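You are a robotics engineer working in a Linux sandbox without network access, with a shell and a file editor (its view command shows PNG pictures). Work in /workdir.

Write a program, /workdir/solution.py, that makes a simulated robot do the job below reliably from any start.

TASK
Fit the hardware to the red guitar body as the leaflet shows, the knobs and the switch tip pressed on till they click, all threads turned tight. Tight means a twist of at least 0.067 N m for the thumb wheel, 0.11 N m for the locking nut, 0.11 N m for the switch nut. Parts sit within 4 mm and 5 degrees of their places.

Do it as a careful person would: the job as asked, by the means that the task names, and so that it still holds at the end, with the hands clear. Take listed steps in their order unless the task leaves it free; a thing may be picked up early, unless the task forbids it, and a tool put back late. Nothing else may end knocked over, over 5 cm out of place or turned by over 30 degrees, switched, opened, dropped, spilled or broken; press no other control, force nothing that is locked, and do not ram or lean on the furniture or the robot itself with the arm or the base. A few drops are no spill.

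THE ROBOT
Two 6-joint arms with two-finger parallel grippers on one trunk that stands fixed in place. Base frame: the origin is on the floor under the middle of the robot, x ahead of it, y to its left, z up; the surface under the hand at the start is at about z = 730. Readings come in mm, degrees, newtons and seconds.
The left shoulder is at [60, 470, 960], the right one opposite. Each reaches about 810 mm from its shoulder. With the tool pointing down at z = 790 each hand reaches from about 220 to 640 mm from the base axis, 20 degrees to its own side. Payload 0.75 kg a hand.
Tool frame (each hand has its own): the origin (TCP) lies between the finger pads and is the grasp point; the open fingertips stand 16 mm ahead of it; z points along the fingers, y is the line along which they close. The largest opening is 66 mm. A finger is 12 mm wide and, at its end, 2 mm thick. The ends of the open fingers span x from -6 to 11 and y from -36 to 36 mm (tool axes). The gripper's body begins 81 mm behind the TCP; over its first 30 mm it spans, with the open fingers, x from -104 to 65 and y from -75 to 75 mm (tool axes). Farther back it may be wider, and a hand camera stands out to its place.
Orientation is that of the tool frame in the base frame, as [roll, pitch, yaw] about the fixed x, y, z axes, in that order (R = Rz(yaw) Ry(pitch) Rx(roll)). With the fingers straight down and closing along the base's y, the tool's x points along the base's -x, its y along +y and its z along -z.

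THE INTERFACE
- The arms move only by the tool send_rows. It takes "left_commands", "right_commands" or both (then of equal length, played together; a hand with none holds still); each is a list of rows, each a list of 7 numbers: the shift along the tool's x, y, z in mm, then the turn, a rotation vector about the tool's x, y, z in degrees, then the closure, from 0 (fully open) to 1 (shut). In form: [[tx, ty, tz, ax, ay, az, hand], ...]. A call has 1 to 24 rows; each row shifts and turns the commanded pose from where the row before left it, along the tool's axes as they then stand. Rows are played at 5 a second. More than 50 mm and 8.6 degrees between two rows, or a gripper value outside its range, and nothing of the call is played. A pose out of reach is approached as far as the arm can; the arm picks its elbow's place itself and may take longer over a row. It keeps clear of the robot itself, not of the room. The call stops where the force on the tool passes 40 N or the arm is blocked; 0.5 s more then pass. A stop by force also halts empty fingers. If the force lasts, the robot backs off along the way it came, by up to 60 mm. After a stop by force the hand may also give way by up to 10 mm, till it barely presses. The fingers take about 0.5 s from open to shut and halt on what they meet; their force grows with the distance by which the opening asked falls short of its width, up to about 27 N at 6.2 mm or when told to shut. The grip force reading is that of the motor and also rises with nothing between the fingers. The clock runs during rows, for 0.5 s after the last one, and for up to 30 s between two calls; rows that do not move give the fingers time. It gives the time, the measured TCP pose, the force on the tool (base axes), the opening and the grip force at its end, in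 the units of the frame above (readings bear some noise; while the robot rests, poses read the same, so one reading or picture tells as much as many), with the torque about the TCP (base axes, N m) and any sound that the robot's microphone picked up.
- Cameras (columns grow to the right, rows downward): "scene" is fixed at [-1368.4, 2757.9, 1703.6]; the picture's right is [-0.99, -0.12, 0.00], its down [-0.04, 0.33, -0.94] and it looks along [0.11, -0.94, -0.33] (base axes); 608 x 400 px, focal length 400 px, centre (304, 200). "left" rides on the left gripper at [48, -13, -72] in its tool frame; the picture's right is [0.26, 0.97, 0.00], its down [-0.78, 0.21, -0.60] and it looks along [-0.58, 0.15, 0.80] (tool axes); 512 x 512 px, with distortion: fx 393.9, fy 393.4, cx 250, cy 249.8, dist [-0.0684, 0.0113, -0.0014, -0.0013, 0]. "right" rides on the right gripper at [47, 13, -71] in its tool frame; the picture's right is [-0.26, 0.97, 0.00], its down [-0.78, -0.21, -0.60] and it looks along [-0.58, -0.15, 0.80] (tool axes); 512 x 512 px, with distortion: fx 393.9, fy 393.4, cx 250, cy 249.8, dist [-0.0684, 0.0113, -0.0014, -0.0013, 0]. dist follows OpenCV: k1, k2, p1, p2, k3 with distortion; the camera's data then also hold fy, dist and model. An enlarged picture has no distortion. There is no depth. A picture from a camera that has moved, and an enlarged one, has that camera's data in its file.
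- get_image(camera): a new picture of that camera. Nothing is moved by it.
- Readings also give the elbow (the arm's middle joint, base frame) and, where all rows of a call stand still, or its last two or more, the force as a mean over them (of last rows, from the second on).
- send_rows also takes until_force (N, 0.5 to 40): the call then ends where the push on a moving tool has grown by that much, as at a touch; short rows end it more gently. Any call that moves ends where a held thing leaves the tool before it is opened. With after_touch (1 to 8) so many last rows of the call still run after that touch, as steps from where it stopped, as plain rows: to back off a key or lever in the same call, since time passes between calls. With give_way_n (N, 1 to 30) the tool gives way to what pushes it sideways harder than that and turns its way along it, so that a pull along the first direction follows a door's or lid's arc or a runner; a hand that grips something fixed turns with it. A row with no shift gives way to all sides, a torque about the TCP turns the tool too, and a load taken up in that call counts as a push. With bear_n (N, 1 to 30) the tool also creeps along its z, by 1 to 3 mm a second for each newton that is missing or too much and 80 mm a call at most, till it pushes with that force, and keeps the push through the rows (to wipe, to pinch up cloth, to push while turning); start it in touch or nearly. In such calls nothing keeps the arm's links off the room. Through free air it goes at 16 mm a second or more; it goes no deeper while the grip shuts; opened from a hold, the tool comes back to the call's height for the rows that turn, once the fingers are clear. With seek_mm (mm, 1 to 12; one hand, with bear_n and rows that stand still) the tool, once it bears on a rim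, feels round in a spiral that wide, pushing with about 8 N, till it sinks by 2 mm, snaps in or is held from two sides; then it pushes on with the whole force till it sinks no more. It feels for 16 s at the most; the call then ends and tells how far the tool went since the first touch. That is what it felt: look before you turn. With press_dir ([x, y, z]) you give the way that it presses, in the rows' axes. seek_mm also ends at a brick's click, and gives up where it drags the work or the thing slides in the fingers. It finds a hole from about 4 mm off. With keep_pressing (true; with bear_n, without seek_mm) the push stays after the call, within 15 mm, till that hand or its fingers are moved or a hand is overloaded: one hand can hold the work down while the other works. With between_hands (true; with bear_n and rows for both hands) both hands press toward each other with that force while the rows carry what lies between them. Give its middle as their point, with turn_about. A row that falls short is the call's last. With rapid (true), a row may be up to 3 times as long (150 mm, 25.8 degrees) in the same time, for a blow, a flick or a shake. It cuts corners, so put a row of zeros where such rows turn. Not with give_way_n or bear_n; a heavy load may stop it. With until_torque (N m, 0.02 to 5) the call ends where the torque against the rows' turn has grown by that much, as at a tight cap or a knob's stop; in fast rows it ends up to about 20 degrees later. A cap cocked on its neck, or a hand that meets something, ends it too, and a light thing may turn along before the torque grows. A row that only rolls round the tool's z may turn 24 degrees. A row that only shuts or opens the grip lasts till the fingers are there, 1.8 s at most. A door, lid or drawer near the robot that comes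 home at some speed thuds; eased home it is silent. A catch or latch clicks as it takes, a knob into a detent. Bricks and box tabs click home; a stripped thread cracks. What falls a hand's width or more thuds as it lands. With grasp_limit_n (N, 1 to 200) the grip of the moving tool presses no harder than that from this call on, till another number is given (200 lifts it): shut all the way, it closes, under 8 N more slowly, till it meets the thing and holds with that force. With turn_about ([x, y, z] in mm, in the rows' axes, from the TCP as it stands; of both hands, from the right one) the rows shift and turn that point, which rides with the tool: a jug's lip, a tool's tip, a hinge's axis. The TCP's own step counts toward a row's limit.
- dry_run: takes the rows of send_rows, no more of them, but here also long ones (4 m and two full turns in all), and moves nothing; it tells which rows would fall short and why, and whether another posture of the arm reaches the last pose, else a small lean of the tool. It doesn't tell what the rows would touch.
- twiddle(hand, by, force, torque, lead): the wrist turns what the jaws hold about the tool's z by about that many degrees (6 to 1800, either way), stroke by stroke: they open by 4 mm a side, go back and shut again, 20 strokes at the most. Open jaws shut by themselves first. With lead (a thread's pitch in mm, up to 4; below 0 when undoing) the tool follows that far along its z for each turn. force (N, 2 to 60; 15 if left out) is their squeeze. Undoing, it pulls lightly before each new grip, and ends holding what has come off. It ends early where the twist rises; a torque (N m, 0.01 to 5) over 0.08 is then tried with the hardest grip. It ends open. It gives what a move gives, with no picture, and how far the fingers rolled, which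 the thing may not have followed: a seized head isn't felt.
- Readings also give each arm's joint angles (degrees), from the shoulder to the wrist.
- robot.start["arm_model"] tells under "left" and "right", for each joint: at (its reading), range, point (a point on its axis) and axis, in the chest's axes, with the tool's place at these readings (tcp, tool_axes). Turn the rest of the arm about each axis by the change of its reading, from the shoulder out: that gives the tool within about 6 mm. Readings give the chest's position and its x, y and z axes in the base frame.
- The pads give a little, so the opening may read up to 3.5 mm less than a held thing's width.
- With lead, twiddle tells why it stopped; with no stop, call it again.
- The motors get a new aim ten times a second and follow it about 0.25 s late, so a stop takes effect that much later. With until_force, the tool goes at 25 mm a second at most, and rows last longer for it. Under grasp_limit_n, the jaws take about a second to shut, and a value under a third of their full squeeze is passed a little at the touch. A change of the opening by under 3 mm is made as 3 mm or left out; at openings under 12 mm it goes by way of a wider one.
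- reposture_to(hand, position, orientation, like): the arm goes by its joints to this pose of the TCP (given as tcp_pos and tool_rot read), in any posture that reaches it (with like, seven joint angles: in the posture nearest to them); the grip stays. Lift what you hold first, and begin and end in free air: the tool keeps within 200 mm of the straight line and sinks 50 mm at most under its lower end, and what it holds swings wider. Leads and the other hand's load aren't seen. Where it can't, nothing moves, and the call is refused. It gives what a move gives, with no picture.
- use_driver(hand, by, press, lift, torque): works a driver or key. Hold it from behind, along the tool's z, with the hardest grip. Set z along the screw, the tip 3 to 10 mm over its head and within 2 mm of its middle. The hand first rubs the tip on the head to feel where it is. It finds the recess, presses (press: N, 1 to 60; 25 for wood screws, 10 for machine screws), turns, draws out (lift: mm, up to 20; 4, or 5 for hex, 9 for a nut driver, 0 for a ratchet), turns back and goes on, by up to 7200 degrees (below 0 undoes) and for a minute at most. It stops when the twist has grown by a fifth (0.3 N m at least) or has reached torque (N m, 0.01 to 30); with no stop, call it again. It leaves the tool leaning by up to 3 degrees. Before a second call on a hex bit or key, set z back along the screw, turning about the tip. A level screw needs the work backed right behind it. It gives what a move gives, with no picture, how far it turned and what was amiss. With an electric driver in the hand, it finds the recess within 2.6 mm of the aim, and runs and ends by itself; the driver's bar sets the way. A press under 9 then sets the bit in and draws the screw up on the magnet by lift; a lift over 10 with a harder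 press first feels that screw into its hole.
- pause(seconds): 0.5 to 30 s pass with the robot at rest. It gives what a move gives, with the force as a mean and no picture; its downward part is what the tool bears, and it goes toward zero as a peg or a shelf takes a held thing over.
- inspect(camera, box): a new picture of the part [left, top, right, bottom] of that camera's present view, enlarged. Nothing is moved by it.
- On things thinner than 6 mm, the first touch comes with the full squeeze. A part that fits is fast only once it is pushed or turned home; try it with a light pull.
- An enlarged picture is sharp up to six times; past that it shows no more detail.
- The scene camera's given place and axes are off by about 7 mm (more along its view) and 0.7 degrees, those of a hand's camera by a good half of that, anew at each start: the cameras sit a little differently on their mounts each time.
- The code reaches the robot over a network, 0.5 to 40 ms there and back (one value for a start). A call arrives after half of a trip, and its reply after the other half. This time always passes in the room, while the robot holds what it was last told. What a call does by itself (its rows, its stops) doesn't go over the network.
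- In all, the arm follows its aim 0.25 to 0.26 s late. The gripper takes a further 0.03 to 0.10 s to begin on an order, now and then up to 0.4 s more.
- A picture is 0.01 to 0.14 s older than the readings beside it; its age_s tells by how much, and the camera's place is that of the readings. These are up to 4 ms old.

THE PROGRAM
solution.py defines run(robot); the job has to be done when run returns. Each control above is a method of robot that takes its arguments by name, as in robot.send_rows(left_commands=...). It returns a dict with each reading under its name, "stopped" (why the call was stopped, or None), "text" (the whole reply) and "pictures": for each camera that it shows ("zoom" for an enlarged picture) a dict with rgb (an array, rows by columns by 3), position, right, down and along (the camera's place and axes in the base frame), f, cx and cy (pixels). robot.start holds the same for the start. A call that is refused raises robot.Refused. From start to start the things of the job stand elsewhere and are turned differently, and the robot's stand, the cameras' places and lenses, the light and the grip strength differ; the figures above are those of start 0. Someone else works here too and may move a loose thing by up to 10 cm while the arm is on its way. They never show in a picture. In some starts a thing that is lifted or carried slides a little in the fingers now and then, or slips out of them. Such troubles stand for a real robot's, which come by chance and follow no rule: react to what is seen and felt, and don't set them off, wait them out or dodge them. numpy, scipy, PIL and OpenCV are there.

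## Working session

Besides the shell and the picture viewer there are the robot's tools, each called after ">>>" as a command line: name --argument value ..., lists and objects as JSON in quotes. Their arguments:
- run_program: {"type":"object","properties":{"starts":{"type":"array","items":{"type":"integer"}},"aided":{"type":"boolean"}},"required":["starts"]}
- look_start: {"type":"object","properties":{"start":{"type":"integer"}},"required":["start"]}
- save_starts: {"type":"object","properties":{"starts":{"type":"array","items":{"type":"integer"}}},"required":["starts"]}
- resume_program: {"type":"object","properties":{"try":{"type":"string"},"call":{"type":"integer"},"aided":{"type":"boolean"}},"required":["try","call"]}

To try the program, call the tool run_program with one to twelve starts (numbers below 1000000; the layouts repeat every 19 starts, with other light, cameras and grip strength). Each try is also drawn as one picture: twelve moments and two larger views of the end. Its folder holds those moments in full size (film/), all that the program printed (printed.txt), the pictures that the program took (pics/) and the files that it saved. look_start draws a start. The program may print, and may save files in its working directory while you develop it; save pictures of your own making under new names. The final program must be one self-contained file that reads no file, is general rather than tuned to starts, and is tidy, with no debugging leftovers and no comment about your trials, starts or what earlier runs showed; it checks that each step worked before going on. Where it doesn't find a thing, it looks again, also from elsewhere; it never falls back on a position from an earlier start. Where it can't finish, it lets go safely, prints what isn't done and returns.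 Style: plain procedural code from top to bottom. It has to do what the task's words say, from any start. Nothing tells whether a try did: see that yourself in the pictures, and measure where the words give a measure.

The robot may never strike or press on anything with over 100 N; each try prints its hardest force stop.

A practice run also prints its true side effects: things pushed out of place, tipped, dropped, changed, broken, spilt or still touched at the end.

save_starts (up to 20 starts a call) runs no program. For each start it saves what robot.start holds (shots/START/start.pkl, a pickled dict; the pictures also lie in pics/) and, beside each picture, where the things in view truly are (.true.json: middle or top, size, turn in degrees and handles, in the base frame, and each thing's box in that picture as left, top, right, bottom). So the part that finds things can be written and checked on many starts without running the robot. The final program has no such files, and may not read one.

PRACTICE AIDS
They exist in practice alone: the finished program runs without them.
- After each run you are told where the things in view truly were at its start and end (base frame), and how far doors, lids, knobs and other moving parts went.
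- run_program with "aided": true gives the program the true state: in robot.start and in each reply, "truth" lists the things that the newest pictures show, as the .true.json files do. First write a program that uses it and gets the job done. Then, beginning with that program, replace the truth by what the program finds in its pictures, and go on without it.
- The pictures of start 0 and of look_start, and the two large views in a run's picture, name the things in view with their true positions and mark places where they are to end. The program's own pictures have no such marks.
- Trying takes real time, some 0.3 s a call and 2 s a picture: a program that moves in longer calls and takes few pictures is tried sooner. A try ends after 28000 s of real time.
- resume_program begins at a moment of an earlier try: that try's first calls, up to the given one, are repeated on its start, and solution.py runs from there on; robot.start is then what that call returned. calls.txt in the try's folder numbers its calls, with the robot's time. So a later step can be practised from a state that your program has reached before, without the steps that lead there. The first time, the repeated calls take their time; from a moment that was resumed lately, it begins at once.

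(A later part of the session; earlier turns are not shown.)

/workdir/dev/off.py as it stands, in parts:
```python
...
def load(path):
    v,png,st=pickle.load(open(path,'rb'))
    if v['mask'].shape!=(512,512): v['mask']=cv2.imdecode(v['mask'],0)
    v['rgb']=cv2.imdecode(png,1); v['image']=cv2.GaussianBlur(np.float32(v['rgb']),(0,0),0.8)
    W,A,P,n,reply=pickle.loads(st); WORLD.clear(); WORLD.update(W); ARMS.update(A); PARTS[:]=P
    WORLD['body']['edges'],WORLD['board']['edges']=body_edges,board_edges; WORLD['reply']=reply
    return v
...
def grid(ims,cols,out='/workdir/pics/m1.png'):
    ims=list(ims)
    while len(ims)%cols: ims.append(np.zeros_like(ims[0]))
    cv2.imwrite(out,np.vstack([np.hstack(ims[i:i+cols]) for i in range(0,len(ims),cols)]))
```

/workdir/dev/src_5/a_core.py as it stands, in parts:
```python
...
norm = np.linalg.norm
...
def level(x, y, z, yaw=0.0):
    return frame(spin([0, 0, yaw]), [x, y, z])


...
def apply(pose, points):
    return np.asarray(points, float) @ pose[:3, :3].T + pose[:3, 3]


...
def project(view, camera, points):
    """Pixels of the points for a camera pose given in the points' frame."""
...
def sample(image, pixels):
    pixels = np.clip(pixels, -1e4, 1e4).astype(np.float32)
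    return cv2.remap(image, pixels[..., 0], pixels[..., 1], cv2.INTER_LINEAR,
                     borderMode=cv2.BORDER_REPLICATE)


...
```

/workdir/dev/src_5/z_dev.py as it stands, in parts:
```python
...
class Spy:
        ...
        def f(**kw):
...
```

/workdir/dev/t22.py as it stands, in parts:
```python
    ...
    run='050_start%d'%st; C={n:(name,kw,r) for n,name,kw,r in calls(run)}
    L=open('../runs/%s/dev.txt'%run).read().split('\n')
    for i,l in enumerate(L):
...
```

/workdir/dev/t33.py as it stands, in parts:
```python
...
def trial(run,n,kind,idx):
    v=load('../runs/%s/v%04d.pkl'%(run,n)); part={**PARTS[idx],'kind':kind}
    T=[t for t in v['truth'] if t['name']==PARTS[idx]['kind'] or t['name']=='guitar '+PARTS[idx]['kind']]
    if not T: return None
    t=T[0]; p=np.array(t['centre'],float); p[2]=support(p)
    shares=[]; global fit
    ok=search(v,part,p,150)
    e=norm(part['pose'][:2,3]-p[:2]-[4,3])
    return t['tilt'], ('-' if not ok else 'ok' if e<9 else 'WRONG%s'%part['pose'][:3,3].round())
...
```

View /workdir/pics/m1.png

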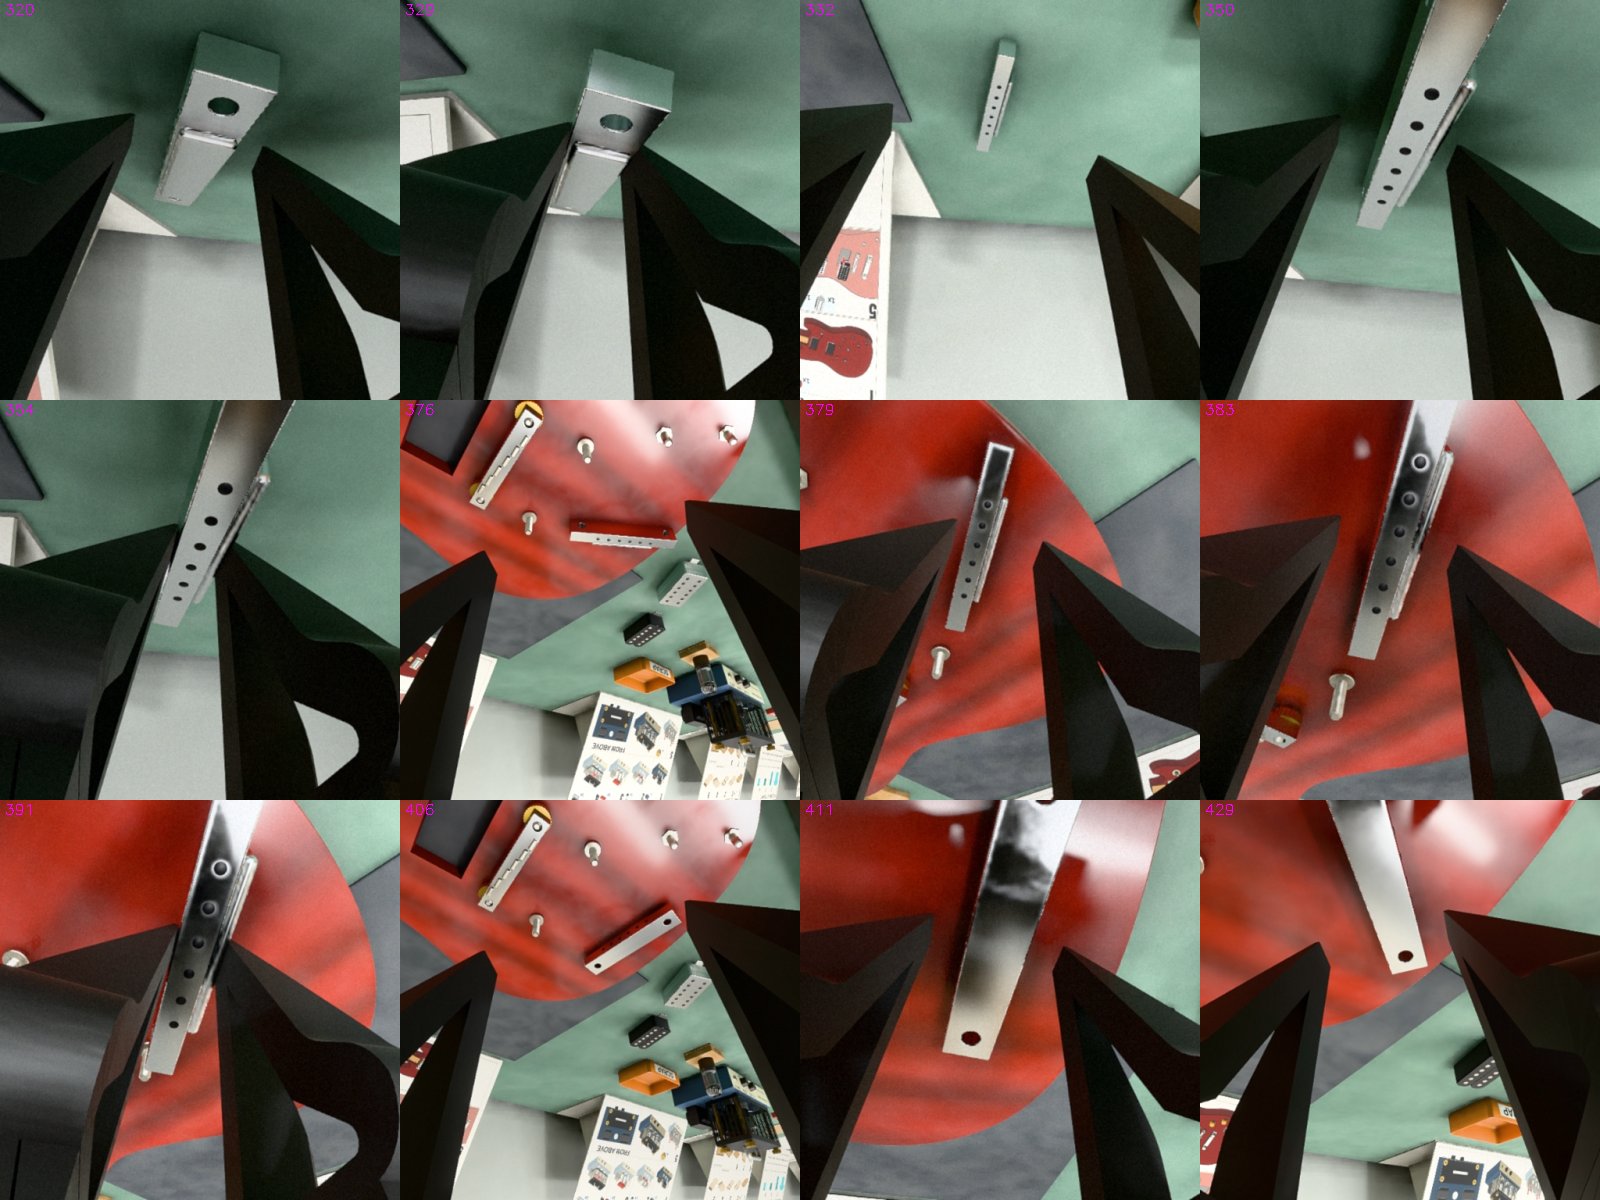

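```bash
cd /workdir/dev; cat t33.py; grep -H "= top_side" ../runs/0[56]*/dev.txt | sed 's/..\/runs\///; s/\/dev.txt:= top_side//; s/ t=.*//'; cat x32.py; cat x25.py
```

```text
from off import *
import sys
# search for each lying kind in the saved views; prints what is found
def trial(run,n,kind,idx):
    v=load('../runs/%s/v%04d.pkl'%(run,n)); part={**PARTS[idx],'kind':kind}
    T=[t for t in v['truth'] if t['name']==PARTS[idx]['kind'] or t['name']=='guitar '+PARTS[idx]['kind']]
    if not T: return None
    t=T[0]; p=np.array(t['centre'],float); p[2]=support(p)
    shares=[]; global fit
    ok=search(v,part,p,150)
    e=norm(part['pose'][:2,3]-p[:2]-[4,3])
    return t['tilt'], ('-' if not ok else 'ok' if e<9 else 'WRONG%s'%part['pose'][:3,3].round())
if __name__=='__main__':
  for s,idx in ((4,6),(6,7),(8,6),(11,7)):
    run='057_start%d'%s
    for f in sorted(glob.glob('../runs/%s/v*.pkl'%run)):
        n=int(f[-8:-4])
        if n<100: continue
        v=load(f)
        if ARMS['left']['holds'] or v['tool'][2,3]<870: continue
        r=[trial(run,n,k,idx) for k in (PARTS[idx]['kind'],'tipped pickup','upturned pickup')]
        if r[0]: print(s,n,v['hand'][0],'t%d'%r[0][0],*[x[1] for x in r])
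055_start53 left tipped bridge -> 1 calls 191-193
056_start55 left tipped bridge -> -1 calls 313-315
057_start11 left tipped pickup -> 1 calls 145-147
057_start11 left tipped pickup -> 1 calls 224-226
057_start4 left tipped pickup -> -1 calls 145-147
057_start4 left tipped pickup -> 1 calls 159-161
057_start4 left tipped pickup -> 1 calls 236-238
057_start6 left tipped pickup -> 1 calls 139-141
057_start6 left tipped pickup -> 1 calls 220-222
057_start8 left tipped pickup -> 1 calls 143-145
057_start8 left tipped pickup -> 1 calls 224-226
058_start73 left tipped bridge -> -1 calls 305-307
058_start75 left tipped pickup -> 1 calls 749-751
058_start77 left tipped pickup -> 1 calls 710-712
058_start77 left tipped pickup -> -1 calls 874-876
058_start81 left tipped pickup -> 1 calls 715-717
058_start81 left tipped pickup -> -1 calls 823-825
058_start82 left tipped pickup -> 1 calls 698-700
058_start82 left tipped pickup -> -1 calls 802-804
066_start103 left tipped pickup -> -1 calls 847-849
066_start103 left tipped pickup -> -1 calls 882-884
066_start114 left tipped tailpiece -> -1 calls 377-379
# full job; in some starts a part is first laid the wrong way up
def lay_at(hand, part, pose):
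    travel(hand, within_reach(hand, raised(carrying(hand, part, pose), 30)))
    travel(hand, within_reach(hand, raised(carrying(hand, part, pose), 5), 600))
    if ARMS[hand]["holds"]: push_down(hand, 5.5, 4); let_go(hand, part)
def sabotage(part):
    real = part["kind"]; KINDS["roll " + real] = {**KINDS[real], "grip": min(12, KINDS[real]["grip"] + 3), "tilt": 64}
    p = {**part, "kind": "roll " + real}
    if not find_part(p): return
    home = p["pose"]; park("right")
    if plan_grasp("left", p)[1] > 15 and not (pick("left", p) and put_down("left", p, -60) and find_part(p)): part["pose"] = p["pose"]; return
    park("right")
    if pick("left", p):
        roll_over("left", p, -1); p = {**p, "kind": KINDS[real]["fallen"][-1]}
        if "pickup" in real and find_part(p):
            park("right"); s = top_side("left", p)
            if pick("left", p): roll_over("left", p, -s); p = {**p, "kind": "upturned pickup"}
        if find_part(p):
            park("right")
            if pick("left", p):
                home = level(330, 175, 730, -30) if "pickup" not in real else home
                lay_at("left", p, home); p["pose"] = home
    part["pose"] = p["pose"]; dlog("XX sabotaged")
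_install = install
def install(part):
    h = int(abs(WORLD["robot"].start["left_tcp_pos"][0]) * 10) % 7
    i = [p is part for p in PARTS].index(True)
    if (h, i) in ((0, 7), (1, 3), (2, 6)): DEV["part"] = part; dlog("XX sabotage", i); sabotage(part)
    return _install(part)
def run(robot):
    restore(robot, BLOB)
    part=PARTS[16]; DEV["part"]=part; part["pose"]=whereabouts(part)
    if fetch(part) and seat("right",part):
        checkpoint("seated")
        bear_down("right",20,9); look("right")
        for a in (15,15,15,-60,-15,-15):
            if WORLD["clicks"]: break
            roll("right",a,5); dlog("rolled",a); look("right")
        let_go("right",part); in_place("right",part)
```

```bash
cd /workdir/dev; cat > t34.py <<'E'
from off import *
import re
def fits(run,model,lo=0.75):
    out={}
    for l in open('../runs/%s/dev.txt'%run):
        m=re.match(r'    f(\d+) (\S+) (\d+) ([\d.]+) \[(.*?)\] \[(.*?)\] (\S+)',l)
        if m and m.group(2)==model and float(m.group(4))>lo and int(m.group(3))>40:
            n=int(m.group(1)); p=np.array(m.group(6).split(),float)
            if p[2]>700 and (n not in out or float(m.group(4))>out[n][0]): out[n]=(float(m.group(4)),level(*p,float(m.group(7))))
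    return out
def rect(v,pose,z,hx=58,hy=18,s=3):
    X,Y=np.meshgrid(np.arange(-hx,hx,1/s),np.arange(hy,-hy,-1/s))
    P=apply(pose,np.stack([X,Y,0*X+z],-1)); return np.ascontiguousarray(sample(v['rgb'],project(v,v['camera'],P))[:,:,::-1])
if __name__=='__main__':
    ims=[]
    for run,lo,hi,z in (('055_start53',180,205,11.5),('056_start55',300,330,11.5),('058_start73',295,320,11.5),('066_start114',341,392,17.5),('058_start78',330,420,17.5),('058_start79',300,400,17.5),('055_start45',100,400,17.5)):
        for n,(sh,pose) in fits(run,'<l').items():
            if lo<=n<=hi:
                v=load('../runs/%s/v%04d.pkl'%(run,n)); im=rect(v,pose,z); cv2.putText(im,'%s %d d%.0f'%(run[2:],n,norm(v['camera'][:3,3]-pose[:3,3])),(2,10),0,.4,(255,0,255),1); ims.append(im)
    print(len(ims)); grid(ims[:40],4)
E
rm -f ../pics/m1.png; python3 t34.py; grep -c "sabotage" ../runs/058*/dev.txt | grep -v ":0"; grep -h "XX sabotage " ../runs/058*/dev.txt
```

```text
28
../runs/058_start73/dev.txt:2
../runs/058_start75/dev.txt:2
../runs/058_start77/dev.txt:2
../runs/058_start78/dev.txt:2
../runs/058_start81/dev.txt:2
../runs/058_start82/dev.txt:2
XX sabotage 3
XX sabotage 6
XX sabotage 6
XX sabotage 3
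XX sabotage 6
XX sabotage 6
```

View /workdir/pics/m1.png

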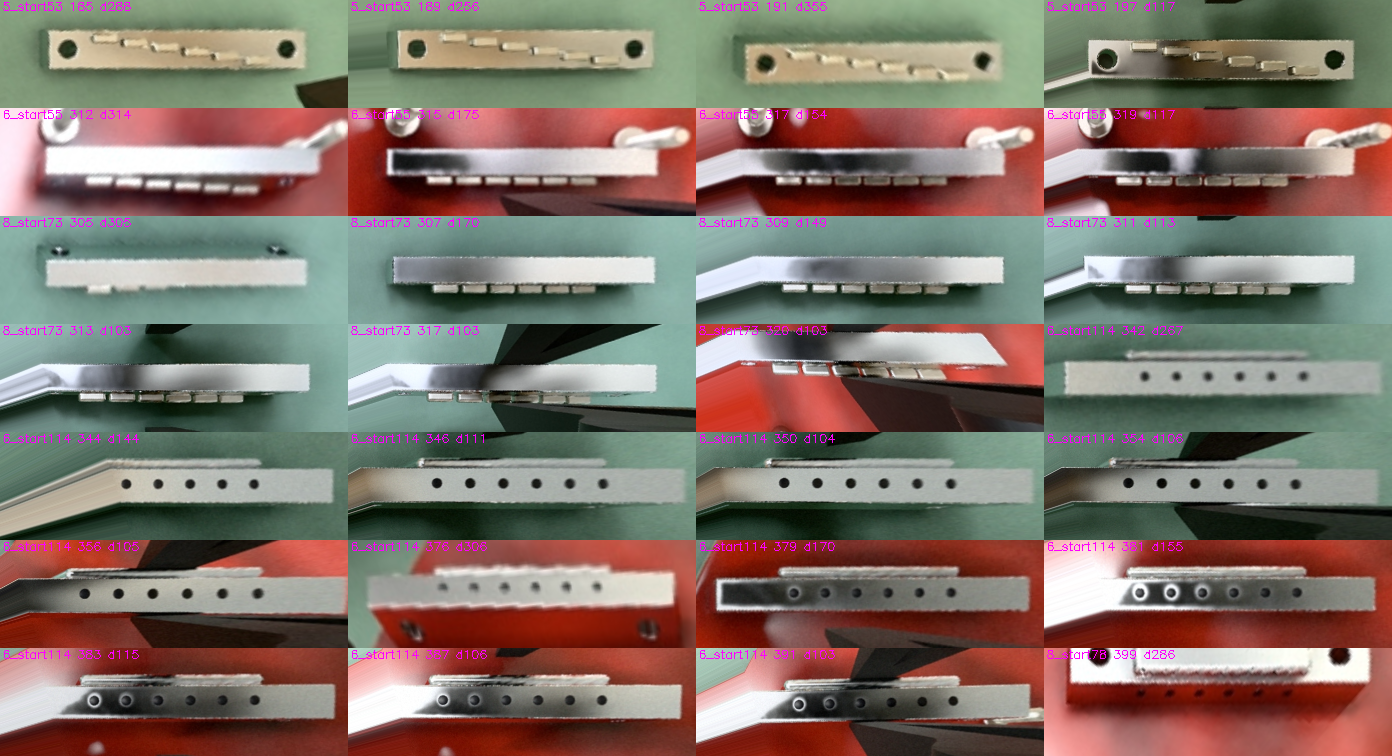

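```bash
cd /workdir/dev; wc -l src/*.py; cat src/a_core.py
```

```text
  307 src/a_core.py
  236 src/b_models.py
  375 src/c_arm.py
   70 src/d_find.py
  103 src/e_body.py
  235 src/f_pick.py
  355 src/g_fit.py
   83 src/h_job.py
   81 src/z_dev.py
 1845 total
"""Fits the hardware to the red guitar body in the order of the leaflet.

Poses are 4 x 4 matrices in mm.  A thing's frame has its origin under its middle and x along
its length; the body's frame lies on its top, between the bridge posts, with y toward the tail.
"""
import cv2
import numpy as np
from scipy.optimize import least_squares
from scipy.spatial.transform import Rotation

inv = np.linalg.inv
norm = np.linalg.norm

HANDS = ("left", "right")
OTHER = {"left": "right", "right": "left"}
SHOULDER = {"left": np.array([60.0, 470.0]), "right": np.array([60.0, -470.0])}
FULL_OPENING = 66.0
FINGER_END = 15.6
BENCH_Z, BOARD_Z, BODY_Z = 730.0, 739.0, 778.0
WALL_Y = -650.0
GRIPPER_CORNERS = [(x, y, -96) for x in (-104, 65) for y in (-75, 75)]


# ------------------------------------------------------------------ poses

def spin(vector):
    return Rotation.from_rotvec(vector, degrees=True).as_matrix()


def frame(rotation, place):
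    pose = np.eye(4)
    pose[:3, :3], pose[:3, 3] = rotation, place
    return pose


def level(x, y, z, yaw=0.0):
    return frame(spin([0, 0, yaw]), [x, y, z])


def nudge(pose, step):
    """The pose after a turn (degrees) and a shift (mm) in its own axes."""
    return pose @ frame(spin(step[:3]), step[3:])


def difference(a, b):
    """The step that nudges a onto b."""
    d = inv(a) @ b
    return np.r_[Rotation.from_matrix(d[:3, :3]).as_rotvec(degrees=True), d[:3, 3]]


def shifted(pose, offset):
    return frame(pose[:3, :3], pose[:3, 3] + offset)


def raised(pose, height):
    return shifted(pose, [0, 0, height])


def apply(pose, points):
    return np.asarray(points, float) @ pose[:3, :3].T + pose[:3, 3]


def heading(pose):
    return np.degrees(np.arctan2(pose[1, 0], pose[0, 0]))


def levelled(pose, z):
    return level(*pose[:2, 3], z, heading(pose))


def unit(angle):
    return np.array([np.cos(np.radians(angle)), np.sin(np.radians(angle)), 0])


def wrap(angle, period=360.0):
    return (angle + period / 2) % period - period / 2


def pointing(point, yaw, lean=0.0, depth=0.0):
    """Tool pose with the spot `depth` ahead of the TCP at `point`.

    The fingers point down and lean toward `yaw`; the camera is on the other side.
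    """
    rotation = spin([0, 0, yaw]) @ spin([0, -lean, 0]) @ np.diag([-1.0, 1.0, -1.0])
    return frame(rotation, np.asarray(point, float) - depth * rotation[:, 2])


# ------------------------------------------------------------------ edge models
# A model is a table with one row for each edge point: place, tangent, outward direction and the
# colour by which the inside exceeds the outside (zero where any contrast will do).

ANY = np.zeros(3)
BRIGHT = np.array([1.0, 1.0, 1.0]) / 3
PALE = np.array([0.0, 0.5, 0.5])
RED = np.array([1.0, 0.0, 0.0])
BLUE = np.array([0.0, 0.0, 1.0])


def edge_rows(points, tangent, outward, colour):
    return np.hstack([np.broadcast_to(v, points.shape) for v in (points, tangent, outward, colour)])


def circle(x, y, z, radius, colour, count=24):
    a = (np.arange(count) + 0.5) * 2 * np.pi / count
    out = np.c_[np.cos(a), np.sin(a), 0 * a]
    return edge_rows([x, y, z] + radius * out, np.cross([0, 0, 1], out), out, colour)


def segment(a, b, outward, colour, count):
    a, b = np.asarray(a, float), np.asarray(b, float)
    t = (np.arange(count)[:, None] + 0.5) / count
    return edge_rows(a + t * (b - a), (b - a) / norm(b - a), np.asarray(outward, float), colour)


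def polygon(corners, z, colour, pitch):
    """Edges of a level polygon whose corners run anticlockwise."""
    corners = np.c_[corners, np.full(len(corners), z)]
    sides = np.roll(corners, -1, 0) - corners
    return np.vstack([segment(a, a + d, np.array([d[1], -d[0], 0]) / norm(d), colour,
                              max(2, int(norm(d) / pitch))) for a, d in zip(corners, sides)])


def rectangle(half_x, half_y, z, colour, pitch=3.0, y=0.0, corner=0.0):
    rows = polygon([[-half_x, y - half_y], [half_x, y - half_y], [half_x, y + half_y],
                    [-half_x, y + half_y]], z, colour, pitch)
    return rows[(np.abs(rows[:, 0]) < half_x - corner) | (np.abs(rows[:, 1] - y) < half_y - corner)
                | (corner == 0)]


def flanks(eye, x, y, radius, low, high, colour, count):
    """The two sides of an upright cylinder as the eye sees them."""
    toward = eye[:2] - [x, y]
    swing = np.arccos(min(radius / norm(toward), 1.0))
    rows = []
    for a in np.arctan2(toward[1], toward[0]) + np.array([-swing, swing]):
        out = np.array([np.cos(a), np.sin(a), 0])
        foot = [x, y, 0] + radius * out
        rows.append(segment(foot + [0, 0, low], foot + [0, 0, high], out, colour, count))
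    return np.vstack(rows)


def clear_of(rows, eye, x, y, radius, low, high):
    """The rows that neither hide behind an upright cylinder nor stand in front of it."""
    ray = rows[:, :3] - eye
    fall = np.minimum(ray[:, 2], -1e-6)
    start = eye[:2] - [x, y]
    t = -(ray[:, :2] @ start) / np.maximum((ray[:, :2] ** 2).sum(1), 1e-9)
    t = np.clip(t, (high - eye[2]) / fall, (low - eye[2]) / fall)
    return rows[norm(start + t[:, None] * ray[:, :2], axis=1) > radius]


def far_side(rows, eye, least=0.0):
    """The rows whose outside faces away from the eye."""
    away = rows[:, :2] - eye[:2]
    return rows[(rows[:, 6:8] * away).sum(1) > least * norm(away, axis=1)]


def moved(rows, pose):
    ways = (rows[:, 3:9].reshape(-1, 3) @ pose[:3, :3].T).reshape(-1, 6)
    return np.hstack([apply(pose, rows[:, :3]), ways, rows[:, 9:]])


def hollow(rows):
    """The same edges around a hole."""
    return rows * np.repeat([1, 1, -1, 1], 3)


def skyline(rows, eye, low):
    """The outline of an upright prism: its top edge behind, its lower edge in front."""
    rows = rows.copy()
    rows[(rows[:, 6:8] * (eye[:2] - rows[:, :2])).sum(1) > 0, 2] = low
    return rows


def turned_outline(eye, profile, colour):
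    """The outline of a convex round thing, given as (radius, height) pairs."""
    points = np.vstack([circle(0, 0, z, radius, colour, 36)[:, :3] for radius, z in profile])
    cast = (points[:, :2] - eye[:2]) / (eye[2] - points[:, 2:])
    ring = points[cv2.convexHull(np.float32(cast), returnPoints=False)[:, 0]]
    middle = points.mean(0)
    return np.vstack([segment(a, b, (a + b) / 2 - middle, colour, int(norm(b - a) / 1.5) + 1)
                      for a, b in zip(ring, np.roll(ring, -1, 0))])


# ------------------------------------------------------------------ finding models in pictures

def project(view, camera, points):
    """Pixels of the points for a camera pose given in the points' frame."""
    p = (points - camera[:3, 3]) @ camera[:3, :3]
    depth = np.maximum(p[..., 2], 1e-3)
    x, y = p[..., 0] / depth, p[..., 1] / depth
    k1, k2, p1, p2, k3 = view["dist"]
    r2 = np.minimum(x * x + y * y, 2.0)
    k = 1 + r2 * (k1 + r2 * (k2 + r2 * k3))
    u = x * k + 2 * p1 * x * y + p2 * (r2 + 2 * x * x)
    v = y * k + p1 * (r2 + 2 * y * y) + 2 * p2 * x * y
    return np.stack([view["cx"] + view["f"] * u, view["cy"] + view["fy"] * v], -1)


def in_sight(view, camera, points):
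    p = (points - camera[:3, 3]) @ camera[:3, :3]
    pixels = project(view, camera, points)
    ok = (np.abs(p[..., :2]).max(-1) < p[..., 2]) & (pixels > 4).all(-1) & (pixels < 507).all(-1)
    at = np.clip(pixels, 0, 511).astype(int)
    return ok & (view["mask"][at[..., 1], at[..., 0]] == 0)


def sample(image, pixels):
    pixels = np.clip(pixels, -1e4, 1e4).astype(np.float32)
    return cv2.remap(image, pixels[..., 0], pixels[..., 1], cv2.INTER_LINEAR,
                     borderMode=cv2.BORDER_REPLICATE)


def edge_normals(view, camera, rows):
    pixels = project(view, camera, rows[:, :3])
    along = project(view, camera, rows[:, :3] + 0.1 * rows[:, 3:6]) - pixels
    out = project(view, camera, rows[:, :3] + 0.1 * rows[:, 6:9]) - pixels
    normals = along[:, ::-1] * [1, -1] / (norm(along, axis=1)[:, None] + 1e-12)
    return pixels, normals * np.where((normals * out).sum(1) < 0, -1, 1)[:, None]


def nearest_edges(view, rows, pixels, normals, reach):
    """For each row the offset along its normal to the best edge, and whether there is one."""
    steps = np.arange(-reach - 1, reach + 1.01, 0.5)
    profile = sample(view["image"], pixels[:, None] + steps[None, :, None] * normals[:, None])
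    fall = profile[:, :-2] - profile[:, 2:]
    colour = rows[:, None, 9:]
    fall = np.where(colour.any(-1), (fall * colour).sum(-1), np.sqrt((fall ** 2).mean(-1)))
    steps, middle = steps[2:-2], fall[:, 1:-1]
    peaks = (middle >= fall[:, :-2]) & (middle > fall[:, 2:]) & (middle > 3.0)
    merit = np.where(peaks, middle * np.exp(-0.5 * (steps / reach) ** 2), 0)
    i, j = np.arange(len(rows)), merit.argmax(1)
    a, b, c = fall[i, j], fall[i, j + 1], fall[i, j + 2]
    offsets = steps[j] + 0.5 * np.clip(0.5 * (a - c) / np.minimum(a - 2 * b + c, -1e-6), -1, 1)
    return offsets, merit[i, j] > 0


def fit(view, model, guess, spread, reaches=(7, 5, 3, 2, 2)):
    """Moves a model onto the picture's edges; `spread` is how far off the guess may be.

    Gives the pose, its information matrix, the count of rows in sight and the share that match.
    """
    pose, prior = guess, np.diag(1 / np.asarray(spread, float) ** 2)
    for reach in reaches:
        camera = inv(pose) @ view["camera"]
        rows = model(camera[:3, 3])
        rows = rows[in_sight(view, camera, rows[:, :3])]
        if len(rows) < 6:
            return {"pose": guess, "information": np.zeros((6, 6)), "count": 0, "share": 0.0}
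        pixels, normals = edge_normals(view, camera, rows)
        offsets, found = nearest_edges(view, rows, pixels, normals, reach)
        goals = pixels + offsets[:, None] * normals

        def misses(at):
            return ((project(view, inv(at) @ view["camera"], rows[:, :3]) - goals) * normals).sum(1)

        for _ in range(3):
            miss = misses(pose)
            slope = np.array([misses(nudge(pose, 0.01 * e)) - miss for e in np.eye(6)]).T / 0.01
            weight = found / (1 + (miss / (0.3 * reach)) ** 2)
            information = (slope.T * weight) @ slope
            pull = slope.T @ (weight * miss) + prior @ difference(guess, pose)
            pose = nudge(pose, -np.linalg.solve(information + prior, pull))
    share = np.mean(found & (np.abs(misses(pose)) < 1.2))
    return {"pose": pose, "information": information, "count": len(rows), "share": share}


def scan(view, rows, around, reach, turns, cell, keep=1):
    """Slides and turns a flat model over the plane of `around`; gives the best (score, pose)s."""
    height = np.median(rows[:, 2])
    margin = int(norm(rows[:, :2], axis=1).max() / cell) + 2
    span = int(reach / cell)
    ticks = np.arange(-span - margin, span + margin + 0.6, 0.5) * cell - cell / 4
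    grid = np.stack([*np.meshgrid(ticks, ticks, indexing="ij"), np.full([len(ticks)] * 2, height)], -1)
    camera = inv(around) @ view["camera"]
    blur = max(0.3, 0.3 * cell * view["f"] / norm(camera[:3, 3]))
    top = sample(cv2.GaussianBlur(view["image"], (0, 0), blur), project(view, camera, grid))
    size = (len(ticks) // 2,) * 2
    top = cv2.GaussianBlur(cv2.resize(top, size, interpolation=cv2.INTER_AREA), (0, 0), 0.6)
    seen = cv2.resize(np.float32(in_sight(view, camera, grid)), size, interpolation=cv2.INTER_AREA)
    seen = cv2.erode(np.float32(seen > 0.99), np.ones((3, 3)))
    slope = [cv2.Sobel(top, -1, 0, 1) / 8, cv2.Sobel(top, -1, 1, 0) / 8]
    scale = seen / (np.sqrt((slope[0] ** 2 + slope[1] ** 2).mean(-1)) + 4)
    maps, best = {}, []
    for turn in turns:
        turned = spin([0, 0, turn])[:2, :2]
        cells = np.round(rows[:, :2] @ turned.T / cell).astype(int) + margin
        ways = np.round((np.degrees(np.arctan2(rows[:, 7], rows[:, 6])) + turn) / 15).astype(int) % 24
        score = np.zeros((2 * span + 1,) * 2, np.float32)
        for (i, j), way, colour in zip(cells, ways, rows[:, 9:]):
            key = (way, *colour)
            if key not in maps:
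                a = np.radians(15 * way)
                fall = -(slope[0] * np.cos(a) + slope[1] * np.sin(a))
                across = np.sqrt(((slope[1] * np.cos(a) - slope[0] * np.sin(a)) ** 2).mean(-1))
                fall = fall @ colour if colour.any() else np.sqrt((fall ** 2).mean(-1))
                maps[key] = np.float32((fall - 0.7 * across) * scale)
            score += maps[key][i:i + 2 * span + 1, j:j + 2 * span + 1]
        for _ in range(keep):
            i, j = np.unravel_index(score.argmax(), score.shape)
            best.append((score[i, j] / len(rows), (i - span) * cell, (j - span) * cell, turn))
            cv2.circle(score, (int(j), int(i)), int(8 / cell), -1e6, -1)
    chosen = []
    for found in sorted(best, reverse=True):
        if all(np.hypot(found[1] - c[1], found[2] - c[2]) > 8 for c in chosen):
            chosen.append(found)
    return [(score, around @ level(x, y, 0, turn)) for score, x, y, turn in chosen[:keep]]
```

```bash
cd /workdir/dev; cat src/b_models.py
```

```text
# ------------------------------------------------------------------ the things of the job

POSTS = [(-37, 0), (37, 0)]
STUDS = [(-41, 46), (41, 46)]
POTS = [(-92, 12), (-128, 52), (-84, 88), (-116, 126)]
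CAVITIES = [(0, -44), (0, -136)]
SWITCH = (-82, -111)
TAIL = (5, 118)
BOARD_HALF = (150, 110)
BODY_OUTLINE = np.array([
    (0, 176.7), (-24.9, 174.9), (-54.8, 171.6), (-79.6, 166.7), (-102, 159), (-124.8, 144.7),
    (-142.4, 124.6), (-153.6, 99.9), (-157.8, 75), (-156.6, 49.9), (-150.3, 24.5), (-137.6, -0.9),
    (-124.3, -25.9), (-114.2, -47.8), (-110.3, -67.5), (-114, -89.8), (-121.4, -114.6),
    (-127.5, -139.9), (-130.1, -165), (-126.7, -190.2), (-118.4, -208.8), (-106.1, -217.8),
    (-95.8, -212.7), (-87.6, -195.2), (-76.3, -178.2), (-60, -166.9), (-45.5, -172.5),
    (-36.5, -189.8), (-35, -212), (-35, -232), (35, -232), (35, -218), (40.7, -201.7), (55, -192.2), (69.4, -196.8),
    (83.4, -218.2), (95.3, -240.7), (108.5, -248.4), (120.3, -240.5), (128.9, -219.9),
    (132.7, -190), (129.8, -160), (122.6, -130.1), (113.2, -100.1), (108.9, -75), (113, -50.3),
    (123.4, -25.2), (136, 0.5), (147.6, 25.5), (154, 50.1), (155.9, 75), (150.7, 99.6),
    (138.8, 123.3), (121.1, 141.6), (98.7, 157.4), (76.9, 166.2), (52.4, 172.8), (25, 175.9)])


def finger_edges(eye, opening):
    rows = []
    for side in (-1, 1):
        y = side * opening / 2
        if side * (y - eye[1]) > 3:
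            front, back = np.array([8.3, y, 15.5]), np.array([-1.6, y, 15.6])
            inner = np.array([-19.6, y + side * 4.96, -34.4])
            corner, outer = front + [0, side * 1.6, 0], np.array([18.4, y + side * 23.5, -34.5])
            rows += [segment(back + 0.08 * (inner - back), inner, [-1, -side, 0], -BRIGHT, 20),
                     segment(0.9 * front + 0.1 * back, 0.1 * front + 0.9 * back, [0, -side, 1], -BRIGHT, 12),
                     segment(corner + 0.05 * (outer - corner), corner + 0.7 * (outer - corner),
                             [1, 0, 1], -BRIGHT, 20)]
    return np.vstack(rows)


def finger_corners(opening, side):
    y = opening / 2
    corners = [(x, y + dy, z) for xs, dys, z in (((-1.6, 8.3), (0, 2), 15.6), ((-19.6, 18.4), (4.8, 24), -34),
                                                 ((-26, 27), (6.5, 45), -52)) for x in xs for dy in dys]
    return np.array(corners) * [1, side, 1]


def screw_edges(eye, x, y, flange, flange_z, radius, top):
    shank = np.vstack([flanks(eye, x, y, radius, flange_z, top, PALE, 10),
                       far_side(circle(x, y, top, radius, PALE, 16), eye, 0.2)])
    return np.vstack([clear_of(circle(x, y, flange_z, flange, PALE), eye, x, y, radius + 0.6, flange_z, top + 1),
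                      clear_of(shank, eye, x, y, flange + 0.8, flange_z, flange_z)])


def pot_edges(eye, x, y):
    a = np.radians(60 * np.arange(6))
    nut = polygon(np.c_[x + 6.6 * np.cos(a), y + 6.6 * np.sin(a)], 2, PALE, 1.6)
    return np.vstack([clear_of(nut, eye, x, y, 3.6, 2, 16),
                      clear_of(circle(x, y, 14.9, 2.95, PALE, 16), eye, x, y, 6.9, 2, 2)])


def switch_edges(eye, parts):
    """The switch with so many of its parts on."""
    x, y = SWITCH
    lever = circle(x, y, 26.1, 1.7, PALE, 12)
    if parts:
        washer = clear_of(circle(x, y, 2.3, 17.5, BLUE, 24), eye, x, y, 5.5, 10, 36)
        return np.vstack([washer, clear_of(lever, eye, x, y, 10.5, 0, 10)]) if parts < 3 else washer
    return np.vstack([clear_of(lever, eye, x, y, 6.3, 0, 10), flanks(eye, x, y, 6, 1, 7, PALE, 5),
                      clear_of(far_side(circle(x, y, 10.7, 5.15, PALE), eye), eye, x, y, 2.6, 10, 28)])


def body_outline():
    before, after, beyond = (np.roll(BODY_OUTLINE, by, 0) for by in (1, -1, -2))
    points = np.hstack([BODY_OUTLINE, (9 * (BODY_OUTLINE + after) - before - beyond) / 16]).reshape(-1, 2)
    points = np.c_[points, np.zeros(len(points))]
    along = np.roll(points, -1, 0) - np.roll(points, 1, 0)
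    along /= norm(along, axis=1)[:, None]
    rows = edge_rows(points, along, np.cross(along, [0, 0, 1]), ANY)
    return rows[(np.abs(rows[:, 0]) > 40) | (rows[:, 1] > 0)]


def part_edges(part, pose, eye):
    return moved(KINDS[part["kind"]]["edges"](apply(inv(pose), eye)), pose)


def body_edges(eye):
    """The edges of the body as it now is, with the parts that have been fitted."""
    fitted = [part for part in PARTS if part["fitted"]]
    taken = [part["spot"] for part in fitted]
    rows = [body_outline(), switch_edges(eye, taken.count(SWITCH))]
    rows += [rectangle(43, 20, 0, -RED, 4, y) for x, y in CAVITIES if (x, y) not in taken]
    rows += [screw_edges(eye, x, y, 5, 4.4, 2.5, 20) for x, y in POSTS if (x, y) not in taken]
    rows += [screw_edges(eye, x, y, 6.5, 3.4, 3, 23) for x, y in STUDS if (0, 46) not in taken]
    rows += [pot_edges(eye, x, y) for x, y in POTS if (x, y) not in taken]
    rows += [part_edges(part, raised(part["place"], KINDS[part["kind"]]["home"]), eye)
             for part in fitted if KINDS[part["kind"]].get("landmark")]
    return np.vstack(rows)


def wheel_edges(eye):
    rim = circle(0, 0, 5, 9.3, ANY, 36)
    return np.vstack([skyline(rim, eye, 0), far_side(hollow(rim), eye, 0.3), circle(0, 0, 5, 2.75, ANY, 12)])


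def locking_nut_edges(eye):
    return circle(0, 0, 12, 8.55, ANY, 36)


def washer_edges(eye):
    return np.vstack([skyline(circle(0, 0, 2.3, 17.5, BLUE, 40), eye, 0.4), circle(0, 0, 2.3, 6.4, -BLUE, 16)])


def switch_nut_edges(eye):
    return np.vstack([circle(0, 0, 8.1, 9.65, ANY, 30), circle(0, 0, 8.1, 6.1, -BLUE, 20)])


def knob_edges(eye):
    return np.vstack([turned_outline(eye, [(12.8, 0), (12.9, 12.5), (12, 15.6)], ANY),
                      circle(0, 0, 15.6, 12, ANY, 30)])


def tip_edges(eye):
    middle = np.array([0, 0, 14.7])
    facing = Rotation.align_vectors([middle - eye], [[0, 0, 1]])[0].as_matrix()
    ball = moved(circle(0, 0, 0, 5.5, ANY, 32), frame(facing, middle))
    foot = hollow(far_side(hollow(circle(0, 0, 0, 4.8, ANY, 36)), eye, 0.2))
    rows = np.vstack([ball[ball[:, 2] > 13.6], foot, flanks(eye, 0, 0, 4.8, 0, 7, ANY, 5)])
    rows[::2, 9:] = BLUE - RED
    return rows


def ring_edges(eye):
    return np.vstack([skyline(rectangle(47, 23.4, 7.2, BLUE, 3, corner=3), eye, 0.2),
                      skyline(hollow(rectangle(35.5, 19.6, 7.2, BLUE, 3, corner=2)), eye, 0.2)])


def pole_edges(colour):
    return np.vstack([circle(10.2 * (i - 2.5), y, 25, 2.45, colour, 8) for i in range(6) for y in (-9.6, 9.6)])


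def open_pickup_edges(eye):
    return np.vstack([pole_edges(BRIGHT), far_side(rectangle(34.6, 19, 24.6, ANY, 3, corner=7), eye, -0.1)])


def covered_pickup_edges(eye):
    return np.vstack([pole_edges(-BRIGHT), rectangle(34.4, 18.7, 24.4, ANY, 3, corner=3)])


def bridge_edges(eye):
    return np.vstack([circle(x, 0, 9, 3.1, ANY, 18) for x in (-37, 37)] + [rectangle(43.3, 6.5, 9, ANY)])


def tailpiece_edges(eye):
    return np.vstack([circle(x, 0, 11, 3.6, ANY, 18) for x in (-41, 41)] + [rectangle(51, 9.5, 11, ANY)])


def side_face_edges(half_length, half_width, height):
    """The model of a long part that lies on its side; its ends count most."""
    rows = rectangle(half_length, half_width, height, ANY, 1.5)
    rows = rows[(np.abs(rows[:, 0]) > 31) | (np.arange(len(rows)) % 5 == 0)]
    return lambda eye: rows


def tipped_pickup_edges(eye):
    return np.vstack([segment([-27, 11.2 * side, 37.6], [27, 11.2 * side, 37.6], [0, side, 0], ANY, 14) for side in (-1, 1)]
                     + [segment([33.8 * end, -9.5, 35], [33.8 * end, 9.5, 35], [end, 0, 0], ANY, 9) for end in (-1, 1)])


def upturned_pickup_edges(eye):
    box, strip = rectangle(34.5, 18.8, 22.5, ANY, 3, corner=3), rectangle(42, 6.1, 24.5, ANY, 1.5)
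    return np.vstack([box[np.abs(box[:, 1]) > 8], strip[np.abs(strip[:, 0]) > 35.5]])


def board_edges(eye):
    return np.vstack([rectangle(*BOARD_HALF, 0, ANY, 6)] + [part_edges(part, level(*part["slot"]), eye)
                                                           for part in PARTS if part["slot"]])


# size: length, width and height.  grip: how far the fingertips stay over the part's underside.
# Heights of the underside over the body: entry, where it may first touch; rest, where a light push
# takes it; home, where it ends.  beyond: how far past its rest it is pushed.  room: how far the
# fingers may open round it.  landmark: once fitted it helps to find the body.  play: how far off
# the middle of its place it may come to lie.  fallen: the other ways in which it may lie after a
# fall; tilt, how far it has to be tilted from there to roll onto its next side.
# Threads: twist, what makes it tight; run, its degrees from rest to home; squeeze, the grip to turn it;
# turning, the fingertips' height where they have to clear a neighbour.
WHEEL = {"edges": wheel_edges, "size": (19, 19, 5), "grip": -2.0, "entry": 21, "rest": 8, "home": 5.4,
         "twist": 0.067, "run": 1080, "squeeze": 22, "strokes": 1}
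PICKUP = {"size": (84, 38, 25), "grip": 16.5, "entry": 0, "rest": -14, "home": -14, "landmark": True, "play": 2,
          "fallen": ("upturned pickup", "tipped pickup")}
KNOB = {"edges": knob_edges, "size": (26, 26, 16), "grip": 4.0, "entry": 16, "rest": 4.3, "home": 3,
        "clicks": True, "landmark": True}
FALLEN = {"rest": 0, "home": 0, "tilt": 45}
KINDS = {
    "thumb wheel": WHEEL,
    "bridge": {"edges": bridge_edges, "size": (87, 13, 12), "grip": 1.8, "landmark": True, "play": 0.4,
               "entry": 21, "rest": 10, "home": 10, "fallen": ("tipped bridge",)},
    "tailpiece": {"edges": tailpiece_edges, "size": (102, 19, 15), "grip": 2.0, "landmark": True, "play": 0.4,
                  "entry": 24, "rest": 3.5, "home": 3.5, "fallen": ("tipped tailpiece",)},
    "tipped bridge": {**FALLEN, "edges": side_face_edges(43.3, 4.5, 13), "size": (87, 12, 13), "grip": 5.5},
    "tipped tailpiece": {**FALLEN, "edges": side_face_edges(51, 5.5, 19), "size": (102, 15, 19), "grip": 8.5},
    "tipped pickup": {**FALLEN, "edges": tipped_pickup_edges, "size": (84, 24, 38), "grip": 22},
    "upturned pickup": {**FALLEN, "edges": upturned_pickup_edges, "size": (84, 38, 25), "grip": 12, "tilt": 64},
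    "locking nut": {"edges": locking_nut_edges, "size": (17, 17, 13.5), "grip": 2.5, "turning": 6, "landmark": True,
                    "entry": 24, "rest": 20.3, "home": 15, "twist": 0.11, "run": 2160, "squeeze": 200, "strokes": 4},
    "open-coil pickup": {**PICKUP, "edges": open_pickup_edges},
    "covered pickup": {**PICKUP, "edges": covered_pickup_edges},
    "switch washer": {"edges": washer_edges, "size": (35, 35, 2.3), "grip": -2.0,
                      "entry": 11, "rest": 3, "home": 0, "beyond": 0},
    "pickup ring": {"edges": ring_edges, "size": (94, 47, 7), "window": (71, 39), "grip": 1.5,
                    "entry": 11, "rest": 0, "home": 0, "room": 4, "beyond": 0.5},
    "switch nut": {"edges": switch_nut_edges, "size": (20, 20, 8), "grip": 1.5, "landmark": True,
                   "entry": 11.5, "rest": 8.5, "home": 2, "twist": 0.11, "run": 2160, "squeeze": 26, "strokes": 3},
    "volume knob": {**KNOB, "gold": True},
    "tone knob": {**KNOB, "gold": False},
    "switch tip": {"edges": tip_edges, "size": (11, 11, 20), "grip": 7.0, "swivel": 8,
                   "entry": 29, "rest": 21.5, "home": 15.5, "clicks": True},
}

# In the leaflet's order: kind, its spot on the body, its slot on the parts board (None: on the bench).
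STEPS = [
    ("thumb wheel", POSTS[1], (-60, 84, 8)), ("thumb wheel", POSTS[0], (-60, 28, 8)),
    ("bridge", (0, 0), None), ("tailpiece", (0, 46), None),
    ("locking nut", STUDS[1], (-60, -28, 0)), ("locking nut", STUDS[0], (-60, -84, 0)),
    ("open-coil pickup", CAVITIES[0], None), ("covered pickup", CAVITIES[1], None),
    ("switch washer", SWITCH, (0, 70, 8)),
    ("pickup ring", CAVITIES[0], (90, 50, 7)), ("pickup ring", CAVITIES[1], (90, -50, 7)),
    ("switch nut", SWITCH, (0, 0, 8)),
    ("volume knob", POTS[0], (-120, 84, 0)), ("volume knob", POTS[1], (-120, -28, 0)),
    ("tone knob", POTS[2], (-120, 28, 0)), ("tone knob", POTS[3], (-120, -84, 0)),
    ("switch tip", SWITCH, (0, -65, 0)),
]

PARTS = []
ARMS = {}
WORLD = {}
```

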